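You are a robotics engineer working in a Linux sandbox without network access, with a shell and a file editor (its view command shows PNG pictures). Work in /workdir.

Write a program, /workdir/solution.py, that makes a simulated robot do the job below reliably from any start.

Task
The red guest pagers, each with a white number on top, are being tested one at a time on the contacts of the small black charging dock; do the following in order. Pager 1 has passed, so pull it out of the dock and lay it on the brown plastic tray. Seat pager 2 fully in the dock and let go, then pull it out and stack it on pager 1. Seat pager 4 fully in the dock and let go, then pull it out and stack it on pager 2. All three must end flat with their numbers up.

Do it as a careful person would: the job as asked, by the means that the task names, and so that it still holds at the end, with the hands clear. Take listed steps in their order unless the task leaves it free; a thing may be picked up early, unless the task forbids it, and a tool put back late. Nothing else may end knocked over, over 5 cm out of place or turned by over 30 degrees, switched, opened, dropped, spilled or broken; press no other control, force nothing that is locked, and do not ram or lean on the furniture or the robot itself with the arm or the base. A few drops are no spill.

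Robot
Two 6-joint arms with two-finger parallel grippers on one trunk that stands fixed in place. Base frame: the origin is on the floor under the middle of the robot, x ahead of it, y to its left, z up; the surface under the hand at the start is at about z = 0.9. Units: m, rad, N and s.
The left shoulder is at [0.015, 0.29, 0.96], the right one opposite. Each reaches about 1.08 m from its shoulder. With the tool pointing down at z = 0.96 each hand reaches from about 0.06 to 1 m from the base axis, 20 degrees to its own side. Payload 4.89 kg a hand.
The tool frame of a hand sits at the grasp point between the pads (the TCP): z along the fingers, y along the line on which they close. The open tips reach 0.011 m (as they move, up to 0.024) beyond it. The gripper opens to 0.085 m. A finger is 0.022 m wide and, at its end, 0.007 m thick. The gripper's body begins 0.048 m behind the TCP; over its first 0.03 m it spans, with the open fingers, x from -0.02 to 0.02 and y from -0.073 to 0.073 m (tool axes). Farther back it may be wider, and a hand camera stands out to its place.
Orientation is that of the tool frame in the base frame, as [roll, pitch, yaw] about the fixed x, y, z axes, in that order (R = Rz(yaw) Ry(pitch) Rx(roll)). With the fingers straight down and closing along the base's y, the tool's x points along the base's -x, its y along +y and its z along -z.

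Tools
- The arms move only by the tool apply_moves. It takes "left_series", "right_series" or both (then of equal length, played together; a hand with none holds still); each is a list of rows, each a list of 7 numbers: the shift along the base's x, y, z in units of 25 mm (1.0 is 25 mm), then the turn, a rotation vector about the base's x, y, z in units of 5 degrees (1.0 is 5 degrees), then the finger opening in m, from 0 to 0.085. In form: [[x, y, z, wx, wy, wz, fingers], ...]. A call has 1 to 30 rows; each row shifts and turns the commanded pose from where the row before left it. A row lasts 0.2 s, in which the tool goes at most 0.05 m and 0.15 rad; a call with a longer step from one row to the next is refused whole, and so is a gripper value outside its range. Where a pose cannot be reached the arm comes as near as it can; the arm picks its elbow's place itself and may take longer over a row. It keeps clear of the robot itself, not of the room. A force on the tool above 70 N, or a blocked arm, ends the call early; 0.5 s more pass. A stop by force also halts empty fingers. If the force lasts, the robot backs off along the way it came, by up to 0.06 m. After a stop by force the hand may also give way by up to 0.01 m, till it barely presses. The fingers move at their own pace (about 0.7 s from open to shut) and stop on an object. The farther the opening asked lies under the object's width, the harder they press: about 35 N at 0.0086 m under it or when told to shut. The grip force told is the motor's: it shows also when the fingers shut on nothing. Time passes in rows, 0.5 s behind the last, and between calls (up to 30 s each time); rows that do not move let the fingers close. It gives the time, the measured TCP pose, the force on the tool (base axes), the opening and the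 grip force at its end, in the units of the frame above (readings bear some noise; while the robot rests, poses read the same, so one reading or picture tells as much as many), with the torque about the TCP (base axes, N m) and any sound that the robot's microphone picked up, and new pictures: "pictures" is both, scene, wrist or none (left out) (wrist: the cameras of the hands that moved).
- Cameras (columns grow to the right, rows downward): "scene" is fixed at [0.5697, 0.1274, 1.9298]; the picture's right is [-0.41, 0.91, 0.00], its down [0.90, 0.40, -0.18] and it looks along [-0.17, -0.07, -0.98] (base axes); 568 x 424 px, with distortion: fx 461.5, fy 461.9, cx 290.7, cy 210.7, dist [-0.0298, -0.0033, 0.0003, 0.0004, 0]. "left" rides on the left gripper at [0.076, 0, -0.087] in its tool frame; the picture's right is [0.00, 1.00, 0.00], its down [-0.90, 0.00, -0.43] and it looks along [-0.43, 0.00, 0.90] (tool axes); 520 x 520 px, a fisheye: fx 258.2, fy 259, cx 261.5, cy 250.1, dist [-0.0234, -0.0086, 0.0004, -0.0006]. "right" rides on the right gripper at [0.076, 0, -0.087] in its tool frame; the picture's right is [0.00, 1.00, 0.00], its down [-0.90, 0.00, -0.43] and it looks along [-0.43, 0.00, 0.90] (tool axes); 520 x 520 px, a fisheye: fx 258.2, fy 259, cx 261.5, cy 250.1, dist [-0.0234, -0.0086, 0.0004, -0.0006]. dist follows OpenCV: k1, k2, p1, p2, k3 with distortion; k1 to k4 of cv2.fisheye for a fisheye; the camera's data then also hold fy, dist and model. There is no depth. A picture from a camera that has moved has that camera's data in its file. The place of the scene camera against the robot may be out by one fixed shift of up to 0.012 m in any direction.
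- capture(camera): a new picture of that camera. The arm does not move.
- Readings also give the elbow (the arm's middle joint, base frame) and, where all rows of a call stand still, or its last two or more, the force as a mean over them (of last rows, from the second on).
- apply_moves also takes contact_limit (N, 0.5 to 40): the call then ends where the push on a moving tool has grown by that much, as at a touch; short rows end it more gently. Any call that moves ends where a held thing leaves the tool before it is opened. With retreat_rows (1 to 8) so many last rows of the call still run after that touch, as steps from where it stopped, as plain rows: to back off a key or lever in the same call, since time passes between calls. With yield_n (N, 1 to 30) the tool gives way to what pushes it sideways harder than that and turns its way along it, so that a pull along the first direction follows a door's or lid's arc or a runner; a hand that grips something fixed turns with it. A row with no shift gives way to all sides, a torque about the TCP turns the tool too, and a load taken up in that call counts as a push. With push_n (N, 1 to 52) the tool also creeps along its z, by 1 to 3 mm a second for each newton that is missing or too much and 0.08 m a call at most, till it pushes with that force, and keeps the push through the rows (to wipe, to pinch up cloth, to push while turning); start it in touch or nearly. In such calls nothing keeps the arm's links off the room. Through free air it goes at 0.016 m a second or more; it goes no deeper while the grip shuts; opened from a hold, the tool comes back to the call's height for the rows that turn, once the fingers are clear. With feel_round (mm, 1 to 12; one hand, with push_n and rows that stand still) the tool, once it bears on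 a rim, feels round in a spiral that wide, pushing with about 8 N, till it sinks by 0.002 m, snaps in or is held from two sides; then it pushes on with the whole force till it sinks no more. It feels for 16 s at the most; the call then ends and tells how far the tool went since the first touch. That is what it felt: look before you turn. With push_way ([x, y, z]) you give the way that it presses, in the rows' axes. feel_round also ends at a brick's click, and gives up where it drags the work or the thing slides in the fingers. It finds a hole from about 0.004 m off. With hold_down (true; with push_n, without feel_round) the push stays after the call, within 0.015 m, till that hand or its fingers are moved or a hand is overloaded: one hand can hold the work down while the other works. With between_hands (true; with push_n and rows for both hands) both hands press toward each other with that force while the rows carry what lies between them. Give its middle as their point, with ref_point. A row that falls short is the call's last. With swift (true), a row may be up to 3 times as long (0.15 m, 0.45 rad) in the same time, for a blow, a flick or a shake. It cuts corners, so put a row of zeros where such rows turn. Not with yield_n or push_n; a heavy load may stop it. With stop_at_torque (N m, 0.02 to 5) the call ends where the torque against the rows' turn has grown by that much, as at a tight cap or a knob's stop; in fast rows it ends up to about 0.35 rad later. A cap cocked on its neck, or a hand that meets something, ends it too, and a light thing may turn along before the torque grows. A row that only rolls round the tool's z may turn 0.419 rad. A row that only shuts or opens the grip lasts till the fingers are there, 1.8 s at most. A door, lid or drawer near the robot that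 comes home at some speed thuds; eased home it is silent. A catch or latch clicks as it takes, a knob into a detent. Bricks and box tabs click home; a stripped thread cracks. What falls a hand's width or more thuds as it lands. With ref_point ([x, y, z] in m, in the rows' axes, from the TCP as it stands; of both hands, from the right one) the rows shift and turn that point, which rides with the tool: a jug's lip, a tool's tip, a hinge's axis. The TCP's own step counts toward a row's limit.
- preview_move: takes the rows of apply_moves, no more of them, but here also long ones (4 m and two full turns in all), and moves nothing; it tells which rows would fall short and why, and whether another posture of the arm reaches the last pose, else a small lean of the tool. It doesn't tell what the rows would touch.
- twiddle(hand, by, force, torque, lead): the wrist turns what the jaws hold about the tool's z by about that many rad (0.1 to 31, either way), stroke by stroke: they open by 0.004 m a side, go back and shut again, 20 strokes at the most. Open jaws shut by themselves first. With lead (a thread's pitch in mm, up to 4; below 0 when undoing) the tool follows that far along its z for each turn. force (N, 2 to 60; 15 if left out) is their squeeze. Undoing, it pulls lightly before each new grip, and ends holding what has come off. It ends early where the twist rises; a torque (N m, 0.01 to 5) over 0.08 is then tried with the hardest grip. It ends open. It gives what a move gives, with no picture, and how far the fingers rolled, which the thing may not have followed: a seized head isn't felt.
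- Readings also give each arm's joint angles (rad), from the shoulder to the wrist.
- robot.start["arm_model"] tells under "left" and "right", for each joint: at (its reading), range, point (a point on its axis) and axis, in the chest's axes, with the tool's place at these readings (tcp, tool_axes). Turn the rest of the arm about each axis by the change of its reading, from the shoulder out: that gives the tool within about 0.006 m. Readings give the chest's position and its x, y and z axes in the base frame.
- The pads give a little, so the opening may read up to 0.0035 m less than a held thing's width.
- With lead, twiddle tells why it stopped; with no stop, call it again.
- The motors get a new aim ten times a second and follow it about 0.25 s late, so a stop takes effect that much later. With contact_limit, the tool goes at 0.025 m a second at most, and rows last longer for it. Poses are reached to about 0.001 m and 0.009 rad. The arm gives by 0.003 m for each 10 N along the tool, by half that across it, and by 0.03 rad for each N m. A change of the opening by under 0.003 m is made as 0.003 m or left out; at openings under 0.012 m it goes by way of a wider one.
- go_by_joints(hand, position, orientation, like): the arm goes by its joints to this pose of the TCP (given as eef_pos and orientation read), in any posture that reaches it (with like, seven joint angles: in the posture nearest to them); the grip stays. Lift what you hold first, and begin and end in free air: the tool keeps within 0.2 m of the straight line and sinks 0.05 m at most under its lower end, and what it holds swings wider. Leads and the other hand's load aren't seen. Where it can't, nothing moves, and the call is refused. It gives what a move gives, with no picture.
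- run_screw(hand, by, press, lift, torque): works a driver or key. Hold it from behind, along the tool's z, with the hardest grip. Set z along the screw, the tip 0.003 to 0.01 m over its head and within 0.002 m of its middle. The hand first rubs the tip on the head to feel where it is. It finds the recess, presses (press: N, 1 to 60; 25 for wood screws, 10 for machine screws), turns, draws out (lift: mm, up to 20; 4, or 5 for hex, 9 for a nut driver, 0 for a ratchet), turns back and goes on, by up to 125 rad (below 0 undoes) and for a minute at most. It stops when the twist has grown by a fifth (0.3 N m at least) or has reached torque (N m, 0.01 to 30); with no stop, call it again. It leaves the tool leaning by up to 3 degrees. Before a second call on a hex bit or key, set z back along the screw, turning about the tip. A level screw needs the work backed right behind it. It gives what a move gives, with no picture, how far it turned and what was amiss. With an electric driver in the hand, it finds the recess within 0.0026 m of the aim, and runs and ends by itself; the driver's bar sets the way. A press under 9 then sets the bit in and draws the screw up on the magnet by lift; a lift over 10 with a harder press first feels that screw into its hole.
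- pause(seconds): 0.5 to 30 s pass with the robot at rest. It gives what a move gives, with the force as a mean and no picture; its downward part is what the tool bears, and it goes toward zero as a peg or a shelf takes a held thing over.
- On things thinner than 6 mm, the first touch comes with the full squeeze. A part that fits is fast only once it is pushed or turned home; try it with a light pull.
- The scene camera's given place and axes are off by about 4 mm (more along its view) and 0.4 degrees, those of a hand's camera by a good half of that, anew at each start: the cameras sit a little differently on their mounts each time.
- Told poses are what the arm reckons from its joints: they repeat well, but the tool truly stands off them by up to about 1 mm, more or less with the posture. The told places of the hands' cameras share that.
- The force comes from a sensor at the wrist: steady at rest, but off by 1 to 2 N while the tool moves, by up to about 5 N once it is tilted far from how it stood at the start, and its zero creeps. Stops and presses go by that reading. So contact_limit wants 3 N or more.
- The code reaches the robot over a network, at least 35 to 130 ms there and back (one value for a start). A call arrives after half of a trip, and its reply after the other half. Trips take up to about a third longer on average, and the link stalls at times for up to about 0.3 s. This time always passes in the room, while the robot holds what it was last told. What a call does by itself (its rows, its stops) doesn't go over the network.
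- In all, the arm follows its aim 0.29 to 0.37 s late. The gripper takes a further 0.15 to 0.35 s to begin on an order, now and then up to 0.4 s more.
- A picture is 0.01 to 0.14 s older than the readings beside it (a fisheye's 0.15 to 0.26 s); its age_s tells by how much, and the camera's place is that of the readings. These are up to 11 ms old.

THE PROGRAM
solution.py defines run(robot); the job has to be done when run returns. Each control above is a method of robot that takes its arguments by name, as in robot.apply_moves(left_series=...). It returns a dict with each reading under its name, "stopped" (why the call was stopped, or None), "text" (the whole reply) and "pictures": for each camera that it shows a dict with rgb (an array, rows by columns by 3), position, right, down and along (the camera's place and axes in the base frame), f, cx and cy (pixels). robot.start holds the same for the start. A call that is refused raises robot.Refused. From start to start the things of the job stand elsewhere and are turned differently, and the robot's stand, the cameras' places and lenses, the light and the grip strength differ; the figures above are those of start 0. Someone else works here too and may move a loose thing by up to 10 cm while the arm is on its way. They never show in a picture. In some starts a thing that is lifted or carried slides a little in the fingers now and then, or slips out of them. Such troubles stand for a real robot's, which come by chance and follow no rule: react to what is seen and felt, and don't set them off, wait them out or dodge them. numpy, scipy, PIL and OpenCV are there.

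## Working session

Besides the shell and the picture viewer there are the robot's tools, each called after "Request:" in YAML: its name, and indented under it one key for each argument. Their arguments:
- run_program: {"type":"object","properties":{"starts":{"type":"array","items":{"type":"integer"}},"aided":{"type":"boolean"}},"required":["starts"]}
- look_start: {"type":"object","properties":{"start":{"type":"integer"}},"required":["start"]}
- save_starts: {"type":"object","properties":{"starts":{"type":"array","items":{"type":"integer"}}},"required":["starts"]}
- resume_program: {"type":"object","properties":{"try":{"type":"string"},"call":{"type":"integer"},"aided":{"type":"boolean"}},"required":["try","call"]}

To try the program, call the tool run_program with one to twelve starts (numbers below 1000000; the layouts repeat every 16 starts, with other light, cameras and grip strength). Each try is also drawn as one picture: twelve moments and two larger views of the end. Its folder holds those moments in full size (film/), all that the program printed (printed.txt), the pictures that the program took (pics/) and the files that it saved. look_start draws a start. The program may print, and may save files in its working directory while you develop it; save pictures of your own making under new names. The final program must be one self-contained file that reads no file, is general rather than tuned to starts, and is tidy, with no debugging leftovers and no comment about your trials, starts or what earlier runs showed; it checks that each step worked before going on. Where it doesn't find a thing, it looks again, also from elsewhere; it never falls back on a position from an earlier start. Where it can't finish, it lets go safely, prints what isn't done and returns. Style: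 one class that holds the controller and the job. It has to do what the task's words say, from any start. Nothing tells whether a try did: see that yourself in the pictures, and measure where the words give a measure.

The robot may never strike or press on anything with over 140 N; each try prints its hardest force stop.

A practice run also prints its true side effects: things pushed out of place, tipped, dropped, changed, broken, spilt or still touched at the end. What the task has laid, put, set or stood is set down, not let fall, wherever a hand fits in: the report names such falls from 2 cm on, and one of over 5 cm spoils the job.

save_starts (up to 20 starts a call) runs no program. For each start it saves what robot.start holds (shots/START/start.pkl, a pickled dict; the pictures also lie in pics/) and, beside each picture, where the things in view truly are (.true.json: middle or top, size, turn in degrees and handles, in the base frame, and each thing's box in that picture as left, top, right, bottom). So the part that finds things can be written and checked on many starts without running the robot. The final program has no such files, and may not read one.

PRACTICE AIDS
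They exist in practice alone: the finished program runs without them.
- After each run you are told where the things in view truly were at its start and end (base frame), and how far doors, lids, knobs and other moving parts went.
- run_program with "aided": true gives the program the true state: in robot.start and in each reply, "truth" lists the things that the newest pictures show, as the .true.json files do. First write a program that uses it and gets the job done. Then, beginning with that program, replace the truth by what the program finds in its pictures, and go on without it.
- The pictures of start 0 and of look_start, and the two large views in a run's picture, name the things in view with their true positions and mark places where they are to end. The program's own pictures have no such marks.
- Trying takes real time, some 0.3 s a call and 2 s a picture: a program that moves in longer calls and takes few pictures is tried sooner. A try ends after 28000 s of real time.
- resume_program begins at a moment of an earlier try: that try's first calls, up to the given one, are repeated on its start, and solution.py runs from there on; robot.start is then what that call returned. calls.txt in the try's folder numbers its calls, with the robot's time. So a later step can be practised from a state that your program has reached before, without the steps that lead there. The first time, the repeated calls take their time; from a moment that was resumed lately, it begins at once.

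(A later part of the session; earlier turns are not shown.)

Request:
run_program:
  starts: [200,201,202,203,204,205,206,207]

```text
start 200: the program ran to its end; ended at 189 s after 111 calls; force stops 0; side effects: none; picture: runs/022_start200/film.png
truly, at the start (base frame, m): guest pager middle [0.768, 0.01, 0.921], turned 90.0 degrees; order tray top [0.487, 0.391, 0.903], turned -171.0 degrees; guest pager middle [0.505, 0.089, 0.912], turned 49.0 degrees; pager dock top [0.768, 0.01, 0.91], turned -90.0 degrees; guest pager middle [0.574, -0.094, 0.912], turned 55.0 degrees; reader seven key middle [0.528, -0.253, 0.936], slid to -0.0 (shut 0.0, open 0.004); reader four key middle [0.554, -0.253, 0.936], slid to -0.0 (shut 0.0, open 0.004); reader clear key middle [0.502, -0.253, 0.936], slid to -0.0 (shut 0.0, open 0.004); reader one key middle [0.58, -0.253, 0.936], slid to -0.0 (shut 0.0, open 0.004); reader eight key middle [0.528, -0.28, 0.936], slid to -0.0 (shut 0.0, open 0.004); reader five key middle [0.554, -0.28, 0.936], slid to -0.0 (shut 0.0, open 0.004); reader zero key middle [0.502, -0.28, 0.936], slid to -0.0 (shut 0.0, open 0.004); reader two key middle [0.58, -0.28, 0.936], slid to -0.0 (shut 0.0, open 0.004); reader nine key middle [0.528, -0.307, 0.936], slid to -0.0 (shut 0.0, open 0.004); reader six key middle [0.554, -0.307, 0.936], slid to -0.0 (shut 0.0, open 0.004); reader ok key middle [0.502, -0.307, 0.936], slid to -0.0 (shut 0.0, open 0.004)
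truly, at the end (base frame, m): guest pager middle [0.469, 0.381, 0.916], turned 98.0 degrees; order tray top [0.487, 0.391, 0.903], turned -171.0 degrees; guest pager middle [0.469, 0.38, 0.94], turned 98.0 degrees; pager dock top [0.768, 0.01, 0.91], turned -90.0 degrees; guest pager middle [0.47, 0.381, 0.964], turned 98.0 degrees; bain marie heat dial middle [0.514, 0.58, 0.95], turned to 270.0 degrees (shut 270.0, open 0.0); paper napkin middle [0.398, 0.598, 0.9], its own corners [[0.498, 0.55, 0.9], [0.498, 0.55, 0.901], [0.298, 0.55, 0.9], [0.298, 0.55, 0.9]], 51% lying open; juice key middle [0.612, -0.538, 1.024], slid to -0.0 (shut 0.0, open 0.004); soda key middle [0.612, -0.58, 1.024], slid to -0.0 (shut 0.0, open 0.004); clear key middle [0.612, -0.622, 1.024], slid to -0.0 (shut 0.0, open 0.004); cash key middle [0.612, -0.664, 1.024], slid to -0.0 (shut 0.0, open 0.004); pan lid middle [0.687, 0.617, 1.13], turned -90.0 degrees
truly, parts that move: reader seven key slides from 0 (shut) to 4 (open) mm: -0 at the start, -0 to -0 on the way, -0 at the end; reader four key slides from 0 (shut) to 4 (open) mm: -0 at the start, -0 to -0 on the way, -0 at the end; reader clear key slides from 0 (shut) to 4 (open) mm: -0 at the start, -0 to -0 on the way, -0 at the end; reader one key slides from 0 (shut) to 4 (open) mm: -0 at the start, -0 to -0 on the way, -0 at the end; reader eight key slides from 0 (shut) to 4 (open) mm: -0 at the start, -0 to -0 on the way, -0 at the end; reader five key slides from 0 (shut) to 4 (open) mm: -0 at the start, -0 to -0 on the way, -0 at the end; reader zero key slides from 0 (shut) to 4 (open) mm: -0 at the start, -0 to -0 on the way, -0 at the end; reader two key slides from 0 (shut) to 4 (open) mm: -0 at the start, -0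 to -0 on the way, -0 at the end
Done: lay pager 1 on the tray.
Done: seat pager 2 in the dock.
Done: stack pager 2 on pager 1.
Done: seat pager 4 in the dock.
Done: stack pager 4 on pager 2.

start 201: the program ran to its end; ended at 179 s after 104 calls; force stops 0; side effects: none; picture: runs/022_start201/film.png
truly, at the start (base frame, m): guest pager middle [0.818, -0.04, 0.921], turned 90.0 degrees; order tray top [0.538, 0.331, 0.903], turned -7.0 degrees; guest pager middle [0.465, -0.075, 0.912], turned 1.0 degrees; pager dock top [0.818, -0.04, 0.91], turned -90.0 degrees; guest pager middle [0.609, -0.183, 0.912], turned 22.0 degrees; reader clear key middle [0.552, -0.303, 0.936], slid to -0.0 (shut 0.0, open 0.004); reader seven key middle [0.578, -0.303, 0.936], slid to -0.0 (shut 0.0, open 0.004); reader four key middle [0.604, -0.303, 0.936], slid to -0.0 (shut 0.0, open 0.004); teaspoon middle [0.448, -0.22, 0.907], turned 90.0 degrees; reader zero key middle [0.552, -0.33, 0.936], slid to -0.0 (shut 0.0, open 0.004); reader eight key middle [0.578, -0.33, 0.936], slid to -0.0 (shut 0.0, open 0.004); reader one key middle [0.63, -0.303, 0.936], slid to -0.0 (shut 0.0, open 0.004); reader five key middle [0.604, -0.33, 0.936], slid to -0.0 (shut 0.0, open 0.004); reader ok key middle [0.552, -0.357, 0.936], slid to -0.0 (shut 0.0, open 0.004); reader two key middle [0.63, -0.33, 0.936], slid to -0.0 (shut 0.0, open 0.004); reader nine key middle [0.578, -0.357, 0.936], slid to -0.0 (shut 0.0, open 0.004)
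truly, at the end (base frame, m): guest pager middle [0.468, 0.32, 0.916], turned -8.0 degrees; order tray top [0.538, 0.331, 0.903], turned -7.0 degrees; guest pager middle [0.468, 0.32, 0.94], turned -8.0 degrees; pager dock top [0.818, -0.04, 0.91], turned -90.0 degrees; guest pager middle [0.468, 0.321, 0.964], turned -7.0 degrees; paper napkin middle [0.448, 0.548, 0.9], its own corners [[0.548, 0.5, 0.9], [0.548, 0.5, 0.901], [0.348, 0.5, 0.9], [0.348, 0.5, 0.9]], 51% lying open; bain marie heat dial middle [0.564, 0.53, 0.95], turned to 270.0 degrees (shut 270.0, open 0.0)
truly, parts that move: reader clear key slides from 0 (shut) to 4 (open) mm: -0 at the start, -0 to -0 on the way, -0 at the end; reader seven key slides from 0 (shut) to 4 (open) mm: -0 at the start, -0 to -0 on the way, -0 at the end; reader four key slides from 0 (shut) to 4 (open) mm: -0 at the start, -0 to -0 on the way, -0 at the end; reader zero key slides from 0 (shut) to 4 (open) mm: -0 at the start, -0 to -0 on the way, -0 at the end; reader eight key slides from 0 (shut) to 4 (open) mm: -0 at the start, -0 to -0 on the way, -0 at the end; reader one key slides from 0 (shut) to 4 (open) mm: -0 at the start, -0 to -0 on the way, -0 at the end; reader five key slides from 0 (shut) to 4 (open) mm: -0 at the start, -0 to -0 on the way, -0 at the end; reader ok key slides from 0 (shut) to 4 (open) mm: -0 at the start, -0 to -0 on the way, -0 at the end
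Done: lay pager 1 on the tray.
Done: seat pager 2 in the dock.
Done: stack pager 2 on pager 1.
Done: seat pager 4 in the dock.
Done: stack pager 4 on pager 2.

start 202: the program ran to its end; ended at 260 s after 168 calls; force stops 0; side effects: none; picture: runs/022_start202/film.png
truly, at the start (base frame, m): guest pager middle [0.768, -0.09, 0.921], turned 90.0 degrees; order tray top [0.442, 0.259, 0.903], turned -161.0 degrees; guest pager middle [0.462, -0.043, 0.912], turned -63.0 degrees; pager dock top [0.768, -0.09, 0.91], turned -90.0 degrees; guest pager middle [0.582, -0.25, 0.912], turned -146.0 degrees; reader clear key middle [0.502, -0.353, 0.936], slid to -0.0 (shut 0.0, open 0.004); reader seven key middle [0.528, -0.353, 0.936], slid to -0.0 (shut 0.0, open 0.004); reader four key middle [0.554, -0.353, 0.936], slid to -0.0 (shut 0.0, open 0.004); reader one key middle [0.58, -0.353, 0.936], slid to -0.0 (shut 0.0, open 0.004); reader zero key middle [0.502, -0.38, 0.936], slid to -0.0 (shut 0.0, open 0.004); reader eight key middle [0.528, -0.38, 0.936], slid to -0.0 (shut 0.0, open 0.004); reader five key middle [0.554, -0.38, 0.936], slid to -0.0 (shut 0.0, open 0.004); reader two key middle [0.58, -0.38, 0.936], slid to -0.0 (shut 0.0, open 0.004); teaspoon middle [0.398, -0.27, 0.907], turned 90.0 degrees; reader ok key middle [0.502, -0.407, 0.936], slid to -0.0 (shut 0.0, open 0.004); reader nine key middle [0.528, -0.407, 0.936], slid to -0.0 (shut 0.0, open 0.004)
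truly, at the end (base frame, m): guest pager middle [0.434, 0.262, 0.916], turned 110.0 degrees; order tray top [0.442, 0.259, 0.903], turned -161.0 degrees; guest pager middle [0.434, 0.262, 0.94], turned -160.0 degrees; pager dock top [0.768, -0.09, 0.91], turned -90.0 degrees; guest pager middle [0.434, 0.261, 0.964], turned 110.0 degrees; paper napkin middle [0.398, 0.498, 0.9], its own corners [[0.498, 0.45, 0.9], [0.498, 0.45, 0.901], [0.298, 0.45, 0.9], [0.298, 0.45, 0.9]], 51% lying open; bain marie heat dial middle [0.514, 0.48, 0.95], turned to 270.0 degrees (shut 270.0, open 0.0); juice key middle [0.612, -0.638, 1.024], slid to -0.0 (shut 0.0, open 0.004); pan lid middle [0.687, 0.517, 1.13], turned -90.0 degrees; soda key middle [0.612, -0.68, 1.024], slid to -0.0 (shut 0.0, open 0.004); reader ok key middle [0.502, -0.407, 0.936], slid to -0.0 (shut 0.0, open 0.004)
truly, parts that move: reader clear key slides from 0 (shut) to 4 (open) mm: -0 at the start, -0 to -0 on the way, -0 at the end; reader seven key slides from 0 (shut) to 4 (open) mm: -0 at the start, -0 to -0 on the way, -0 at the end; reader four key slides from 0 (shut) to 4 (open) mm: -0 at the start, -0 to -0 on the way, -0 at the end; reader one key slides from 0 (shut) to 4 (open) mm: -0 at the start, -0 to -0 on the way, -0 at the end; reader zero key slides from 0 (shut) to 4 (open) mm: -0 at the start, -0 to -0 on the way, -0 at the end; reader eight key slides from 0 (shut) to 4 (open) mm: -0 at the start, -0 to -0 on the way, -0 at the end; reader five key slides from 0 (shut) to 4 (open) mm: -0 at the start, -0 to -0 on the way, -0 at the end; reader two key slides from 0 (shut) to 4 (open) mm: -0 at the start, -0 to -0 on the way, -0 at the end
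Pager 1 slipped out of the fingers.
Done: lay pager 1 on the tray.
Pager 2 slipped out of the fingers.
Done: seat pager 2 in the dock.
Pager 2 slipped out of the fingers.
Done: stack pager 2 on pager 1.
Pager 4 slipped out of the fingers.
Done: seat pager 4 in the dock.
Pager 4 slipped out of the fingers.
Done: stack pager 4 on pager 2.

start 203: the program ran to its end; ended at 168 s after 108 calls; force stops 0; side effects: none; picture: runs/022_start203/film.png
truly, at the start (base frame, m): guest pager middle [0.818, -0.04, 0.921], turned 90.0 degrees; order tray top [0.467, 0.266, 0.903], turned 2.0 degrees; guest pager middle [0.502, 0.003, 0.912], turned -123.0 degrees; pager dock top [0.818, -0.04, 0.91], turned -90.0 degrees; guest pager middle [0.619, -0.098, 0.912], turned -165.0 degrees; reader one key middle [0.63, -0.303, 0.936], slid to -0.0 (shut 0.0, open 0.004); reader four key middle [0.604, -0.303, 0.936], slid to -0.0 (shut 0.0, open 0.004); reader seven key middle [0.578, -0.303, 0.936], slid to -0.0 (shut 0.0, open 0.004); reader two key middle [0.63, -0.33, 0.936], slid to -0.0 (shut 0.0, open 0.004); reader five key middle [0.604, -0.33, 0.936], slid to -0.0 (shut 0.0, open 0.004); reader eight key middle [0.578, -0.33, 0.936], slid to -0.0 (shut 0.0, open 0.004); reader clear key middle [0.552, -0.303, 0.936], slid to -0.0 (shut 0.0, open 0.004); reader three key middle [0.63, -0.357, 0.936], slid to -0.0 (shut 0.0, open 0.004); reader six key middle [0.604, -0.357, 0.936], slid to -0.0 (shut 0.0, open 0.004); reader zero key middle [0.552, -0.33, 0.936], slid to -0.0 (shut 0.0, open 0.004); reader nine key middle [0.578, -0.357, 0.936], slid to -0.0 (shut 0.0, open 0.004)
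truly, at the end (base frame, m): guest pager middle [0.461, 0.265, 0.916], turned 90.0 degrees; order tray top [0.467, 0.266, 0.903], turned 2.0 degrees; guest pager middle [0.461, 0.266, 0.94], turned -90.0 degrees; pager dock top [0.818, -0.04, 0.91], turned -90.0 degrees; guest pager middle [0.461, 0.267, 0.964], turned -180.0 degrees; paper napkin middle [0.448, 0.548, 0.9], its own corners [[0.548, 0.5, 0.9], [0.548, 0.5, 0.901], [0.348, 0.5, 0.9], [0.348, 0.5, 0.9]], 51% lying open; bain marie heat dial middle [0.564, 0.53, 0.95], turned to 270.0 degrees (shut 270.0, open 0.0)
truly, parts that move: reader one key slides from 0 (shut) to 4 (open) mm: -0 at the start, -0 to -0 on the way, -0 at the end; reader four key slides from 0 (shut) to 4 (open) mm: -0 at the start, -0 to -0 on the way, -0 at the end; reader seven key slides from 0 (shut) to 4 (open) mm: -0 at the start, -0 to -0 on the way, -0 at the end; reader two key slides from 0 (shut) to 4 (open) mm: -0 at the start, -0 to -0 on the way, -0 at the end; reader five key slides from 0 (shut) to 4 (open) mm: -0 at the start, -0 to -0 on the way, -0 at the end; reader eight key slides from 0 (shut) to 4 (open) mm: -0 at the start, -0 to -0 on the way, -0 at the end; reader clear key slides from 0 (shut) to 4 (open) mm: -0 at the start, -0 to -0 on the way, -0 at the end; reader three key slides from 0 (shut) to 4 (open) mm: -0 at the start, -0 to -0 on the way, -0 at the end
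Done: lay pager 1 on the tray.
Done: seat pager 2 in the dock.
Done: stack pager 2 on pager 1.
Done: seat pager 4 in the dock.
Done: stack pager 4 on pager 2.

start 204: the program ran to its end; ended at 171 s after 106 calls; force stops 0; side effects: none; picture: runs/022_start204/film.png
truly, at the start (base frame, m): guest pager middle [0.818, -0.04, 0.921], turned 90.0 degrees; order tray top [0.479, 0.203, 0.903], turned -118.0 degrees; guest pager middle [0.457, -0.026, 0.912], turned -88.0 degrees; pager dock top [0.818, -0.04, 0.91], turned -90.0 degrees; guest pager middle [0.636, -0.093, 0.912], turned -137.0 degrees; reader seven key middle [0.578, -0.303, 0.936], slid to -0.0 (shut 0.0, open 0.004); reader four key middle [0.604, -0.303, 0.936], slid to -0.0 (shut 0.0, open 0.004); reader clear key middle [0.552, -0.303, 0.936], slid to -0.0 (shut 0.0, open 0.004); reader eight key middle [0.578, -0.33, 0.936], slid to -0.0 (shut 0.0, open 0.004); reader five key middle [0.604, -0.33, 0.936], slid to -0.0 (shut 0.0, open 0.004); reader one key middle [0.63, -0.303, 0.936], slid to -0.0 (shut 0.0, open 0.004); reader zero key middle [0.552, -0.33, 0.936], slid to -0.0 (shut 0.0, open 0.004); reader two key middle [0.63, -0.33, 0.936], slid to -0.0 (shut 0.0, open 0.004); reader nine key middle [0.578, -0.357, 0.936], slid to -0.0 (shut 0.0, open 0.004); reader six key middle [0.604, -0.357, 0.936], slid to -0.0 (shut 0.0, open 0.004); reader ok key middle [0.552, -0.357, 0.936], slid to -0.0 (shut 0.0, open 0.004)
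truly, at the end (base frame, m): guest pager middle [0.485, 0.204, 0.916], turned 62.0 degrees; order tray top [0.479, 0.203, 0.903], turned -118.0 degrees; guest pager middle [0.486, 0.205, 0.94], turned -118.0 degrees; pager dock top [0.818, -0.04, 0.91], turned -90.0 degrees; guest pager middle [0.485, 0.205, 0.964], turned 152.0 degrees; paper napkin middle [0.448, 0.548, 0.9], its own corners [[0.548, 0.5, 0.9], [0.548, 0.5, 0.901], [0.348, 0.5, 0.9], [0.348, 0.5, 0.9]], 51% lying open; bain marie heat dial middle [0.563, 0.53, 0.95], turned to 270.0 degrees (shut 270.0, open 0.0)
truly, parts that move: reader seven key slides from 0 (shut) to 4 (open) mm: -0 at the start, -0 to -0 on the way, -0 at the end; reader four key slides from 0 (shut) to 4 (open) mm: -0 at the start, -0 to -0 on the way, -0 at the end; reader clear key slides from 0 (shut) to 4 (open) mm: -0 at the start, -0 to -0 on the way, -0 at the end; reader eight key slides from 0 (shut) to 4 (open) mm: -0 at the start, -0 to -0 on the way, -0 at the end; reader five key slides from 0 (shut) to 4 (open) mm: -0 at the start, -0 to -0 on the way, -0 at the end; reader one key slides from 0 (shut) to 4 (open) mm: -0 at the start, -0 to -0 on the way, -0 at the end; reader zero key slides from 0 (shut) to 4 (open) mm: -0 at the start, -0 to -0 on the way, -0 at the end; reader two key slides from 0 (shut) to 4 (open) mm: -0 at the start, -0 to -0 on the way, -0 at the end
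Done: lay pager 1 on the tray.
Done: seat pager 2 in the dock.
Done: stack pager 2 on pager 1.
Done: seat pager 4 in the dock.
Done: stack pager 4 on pager 2.

start 205: the program ran to its end; ended at 190 s after 117 calls; force stops 0; side effects: none; picture: runs/022_start205/film.png
truly, at the start (base frame, m): guest pager middle [0.818, -0.04, 0.921], turned 90.0 degrees; order tray top [0.487, 0.305, 0.903], turned -90.0 degrees; guest pager middle [0.414, -0.001, 0.912], turned 162.0 degrees; pager dock top [0.818, -0.04, 0.91], turned -90.0 degrees; guest pager middle [0.604, -0.081, 0.912], turned -47.0 degrees; reader one key middle [0.63, -0.303, 0.936], slid to -0.0 (shut 0.0, open 0.004); reader four key middle [0.604, -0.303, 0.936], slid to -0.0 (shut 0.0, open 0.004); reader seven key middle [0.578, -0.303, 0.936], slid to -0.0 (shut 0.0, open 0.004); reader two key middle [0.63, -0.33, 0.936], slid to -0.0 (shut 0.0, open 0.004); reader five key middle [0.604, -0.33, 0.936], slid to -0.0 (shut 0.0, open 0.004); reader eight key middle [0.578, -0.33, 0.936], slid to -0.0 (shut 0.0, open 0.004); reader clear key middle [0.552, -0.303, 0.936], slid to -0.0 (shut 0.0, open 0.004); reader three key middle [0.63, -0.357, 0.936], slid to -0.0 (shut 0.0, open 0.004); reader six key middle [0.604, -0.357, 0.936], slid to -0.0 (shut 0.0, open 0.004); reader zero key middle [0.552, -0.33, 0.936], slid to -0.0 (shut 0.0, open 0.004); reader nine key middle [0.578, -0.357, 0.936], slid to -0.0 (shut 0.0, open 0.004)
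truly, at the end (base frame, m): guest pager middle [0.486, 0.317, 0.916], turned -2.0 degrees; order tray top [0.487, 0.305, 0.903], turned -90.0 degrees; guest pager middle [0.485, 0.318, 0.94], turned 87.0 degrees; pager dock top [0.818, -0.04, 0.91], turned -90.0 degrees; guest pager middle [0.486, 0.318, 0.964], turned 177.0 degrees; paper napkin middle [0.448, 0.548, 0.9], its own corners [[0.548, 0.5, 0.9], [0.548, 0.5, 0.901], [0.348, 0.5, 0.9], [0.348, 0.5, 0.9]], 51% lying open; bain marie heat dial middle [0.564, 0.53, 0.95], turned to 270.0 degrees (shut 270.0, open 0.0)
truly, parts that move: reader one key slides from 0 (shut) to 4 (open) mm: -0 at the start, -0 to -0 on the way, -0 at the end; reader four key slides from 0 (shut) to 4 (open) mm: -0 at the start, -0 to -0 on the way, -0 at the end; reader seven key slides from 0 (shut) to 4 (open) mm: -0 at the start, -0 to -0 on the way, -0 at the end; reader two key slides from 0 (shut) to 4 (open) mm: -0 at the start, -0 to -0 on the way, -0 at the end; reader five key slides from 0 (shut) to 4 (open) mm: -0 at the start, -0 to -0 on the way, -0 at the end; reader eight key slides from 0 (shut) to 4 (open) mm: -0 at the start, -0 to -0 on the way, -0 at the end; reader clear key slides from 0 (shut) to 4 (open) mm: -0 at the start, -0 to -0 on the way, -0 at the end; reader three key slides from 0 (shut) to 4 (open) mm: -0 at the start, -0 to -0 on the way, -0 at the end
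Done: lay pager 1 on the tray.
Pager 2 slipped out of the fingers.
Done: seat pager 2 in the dock.
Done: stack pager 2 on pager 1.
Done: seat pager 4 in the dock.
Done: stack pager 4 on pager 2.

start 206: the program ran to its end; ended at 175 s after 105 calls; force stops 0; side effects: none; picture: runs/022_start206/film.png
truly, at the start (base frame, m): guest pager middle [0.768, -0.04, 0.921], turned 90.0 degrees; order tray top [0.433, 0.203, 0.903], turned -65.0 degrees; guest pager middle [0.465, -0.043, 0.912], turned -50.0 degrees; pager dock top [0.768, -0.04, 0.91], turned -90.0 degrees; guest pager middle [0.519, -0.207, 0.912], turned -95.0 degrees; reader one key middle [0.58, -0.303, 0.936], slid to -0.0 (shut 0.0, open 0.004); reader two key middle [0.58, -0.33, 0.936], slid to -0.0 (shut 0.0, open 0.004); reader four key middle [0.554, -0.303, 0.936], slid to -0.0 (shut 0.0, open 0.004); reader three key middle [0.58, -0.357, 0.936], slid to -0.0 (shut 0.0, open 0.004); reader five key middle [0.554, -0.33, 0.936], slid to -0.0 (shut 0.0, open 0.004); reader six key middle [0.554, -0.357, 0.936], slid to -0.0 (shut 0.0, open 0.004); reader seven key middle [0.528, -0.303, 0.936], slid to -0.0 (shut 0.0, open 0.004); reader eight key middle [0.528, -0.33, 0.936], slid to -0.0 (shut 0.0, open 0.004); card reader middle [0.581, -0.33, 0.916], turned -90.0 degrees; reader nine key middle [0.528, -0.357, 0.936], slid to -0.0 (shut 0.0, open 0.004); reader clear key middle [0.502, -0.303, 0.936], slid to -0.0 (shut 0.0, open 0.004)
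truly, at the end (base frame, m): guest pager middle [0.433, 0.205, 0.916], turned 114.0 degrees; order tray top [0.433, 0.203, 0.903], turned -65.0 degrees; guest pager middle [0.432, 0.206, 0.94], turned -66.0 degrees; pager dock top [0.768, -0.04, 0.91], turned -90.0 degrees; guest pager middle [0.431, 0.205, 0.964], turned -66.0 degrees; bain marie heat dial middle [0.513, 0.53, 0.95], turned to 270.0 degrees (shut 270.0, open 0.0); paper napkin middle [0.398, 0.548, 0.9], its own corners [[0.498, 0.5, 0.9], [0.498, 0.5, 0.901], [0.298, 0.5, 0.9], [0.298, 0.5, 0.9]], 51% lying open; juice key middle [0.612, -0.588, 1.024], slid to -0.0 (shut 0.0, open 0.004); soda key middle [0.612, -0.63, 1.024], slid to -0.0 (shut 0.0, open 0.004); pan lid middle [0.687, 0.567, 1.13], turned -90.0 degrees; clear key middle [0.612, -0.672, 1.024], slid to -0.0 (shut 0.0, open 0.004); cash key middle [0.612, -0.714, 1.024], slid to -0.0 (shut 0.0, open 0.004)
truly, parts that move: reader one key slides from 0 (shut) to 4 (open) mm: -0 at the start, -0 to -0 on the way, -0 at the end; reader two key slides from 0 (shut) to 4 (open) mm: -0 at the start, -0 to -0 on the way, -0 at the end; reader four key slides from 0 (shut) to 4 (open) mm: -0 at the start, -0 to -0 on the way, -0 at the end; reader three key slides from 0 (shut) to 4 (open) mm: -0 at the start, -0 to -0 on the way, -0 at the end; reader five key slides from 0 (shut) to 4 (open) mm: -0 at the start, -0 to -0 on the way, -0 at the end; reader six key slides from 0 (shut) to 4 (open) mm: -0 at the start, -0 to -0 on the way, -0 at the end; reader seven key slides from 0 (shut) to 4 (open) mm: -0 at the start, -0 to -0 on the way, -0 at the end; reader eight key slides from 0 (shut) to 4 (open) mm: -0 at the start, -0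 to -0 on the way, -0 at the end
Done: lay pager 1 on the tray.
Done: seat pager 2 in the dock.
Done: stack pager 2 on pager 1.
Done: seat pager 4 in the dock.
Done: stack pager 4 on pager 2.

start 207: the program ran to its end; ended at 229 s after 135 calls; force stops 0; side effects: none; picture: runs/022_start207/film.png
truly, at the start (base frame, m): guest pager middle [0.768, 0.01, 0.921], turned 90.0 degrees; order tray top [0.446, 0.385, 0.903], turned -174.0 degrees; guest pager middle [0.499, 0.058, 0.912], turned 172.0 degrees; pager dock top [0.768, 0.01, 0.91], turned -90.0 degrees; guest pager middle [0.523, -0.149, 0.912], turned 138.0 degrees; teaspoon middle [0.398, -0.17, 0.907], turned 90.0 degrees; reader clear key middle [0.502, -0.253, 0.936], slid to -0.0 (shut 0.0, open 0.004); reader seven key middle [0.528, -0.253, 0.936], slid to -0.0 (shut 0.0, open 0.004); reader four key middle [0.554, -0.253, 0.936], slid to -0.0 (shut 0.0, open 0.004); reader zero key middle [0.502, -0.28, 0.936], slid to -0.0 (shut 0.0, open 0.004); reader eight key middle [0.528, -0.28, 0.936], slid to -0.0 (shut 0.0, open 0.004); reader one key middle [0.58, -0.253, 0.936], slid to -0.0 (shut 0.0, open 0.004); reader five key middle [0.554, -0.28, 0.936], slid to -0.0 (shut 0.0, open 0.004); reader ok key middle [0.502, -0.307, 0.936], slid to -0.0 (shut 0.0, open 0.004); reader nine key middle [0.528, -0.307, 0.936], slid to -0.0 (shut 0.0, open 0.004); reader two key middle [0.58, -0.28, 0.936], slid to -0.0 (shut 0.0, open 0.004)
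truly, at the end (base frame, m): guest pager middle [0.441, 0.4, 0.916], turned 94.0 degrees; order tray top [0.446, 0.385, 0.903], turned -174.0 degrees; guest pager middle [0.439, 0.4, 0.94], turned -176.0 degrees; pager dock top [0.768, 0.01, 0.91], turned -90.0 degrees; guest pager middle [0.439, 0.4, 0.964], turned -177.0 degrees; bain marie heat dial middle [0.514, 0.58, 0.95], turned to 270.0 degrees (shut 270.0, open 0.0); paper napkin middle [0.398, 0.598, 0.9], its own corners [[0.498, 0.55, 0.9], [0.498, 0.55, 0.901], [0.298, 0.55, 0.9], [0.298, 0.55, 0.9]], 51% lying open; juice key middle [0.612, -0.538, 1.024], slid to -0.0 (shut 0.0, open 0.004); soda key middle [0.612, -0.58, 1.024], slid to -0.0 (shut 0.0, open 0.004); clear key middle [0.612, -0.622, 1.024], slid to -0.0 (shut 0.0, open 0.004); cash key middle [0.612, -0.664, 1.024], slid to -0.0 (shut 0.0, open 0.004); pan lid middle [0.687, 0.617, 1.13], turned -90.0 degrees
truly, parts that move: reader clear key slides from 0 (shut) to 4 (open) mm: -0 at the start, -0 to -0 on the way, -0 at the end; reader seven key slides from 0 (shut) to 4 (open) mm: -0 at the start, -0 to -0 on the way, -0 at the end; reader four key slides from 0 (shut) to 4 (open) mm: -0 at the start, -0 to -0 on the way, -0 at the end; reader zero key slides from 0 (shut) to 4 (open) mm: -0 at the start, -0 to -0 on the way, -0 at the end; reader eight key slides from 0 (shut) to 4 (open) mm: -0 at the start, -0 to -0 on the way, -0 at the end; reader one key slides from 0 (shut) to 4 (open) mm: -0 at the start, -0 to -0 on the way, -0 at the end; reader five key slides from 0 (shut) to 4 (open) mm: -0 at the start, -0 to -0 on the way, -0 at the end; reader ok key slides from 0 (shut) to 4 (open) mm: -0 at the start, -0 to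 -0 on the way, -0 at the end
Pager 1 slipped out of the fingers.
Done: lay pager 1 on the tray.
Pager 2 slipped out of the fingers.
Done: seat pager 2 in the dock.
Done: stack pager 2 on pager 1.
Done: seat pager 4 in the dock.
Done: stack pager 4 on pager 2.
```

```bash
cd /workdir; python tmp/sheet.py 022
```

```text
(no output)
```

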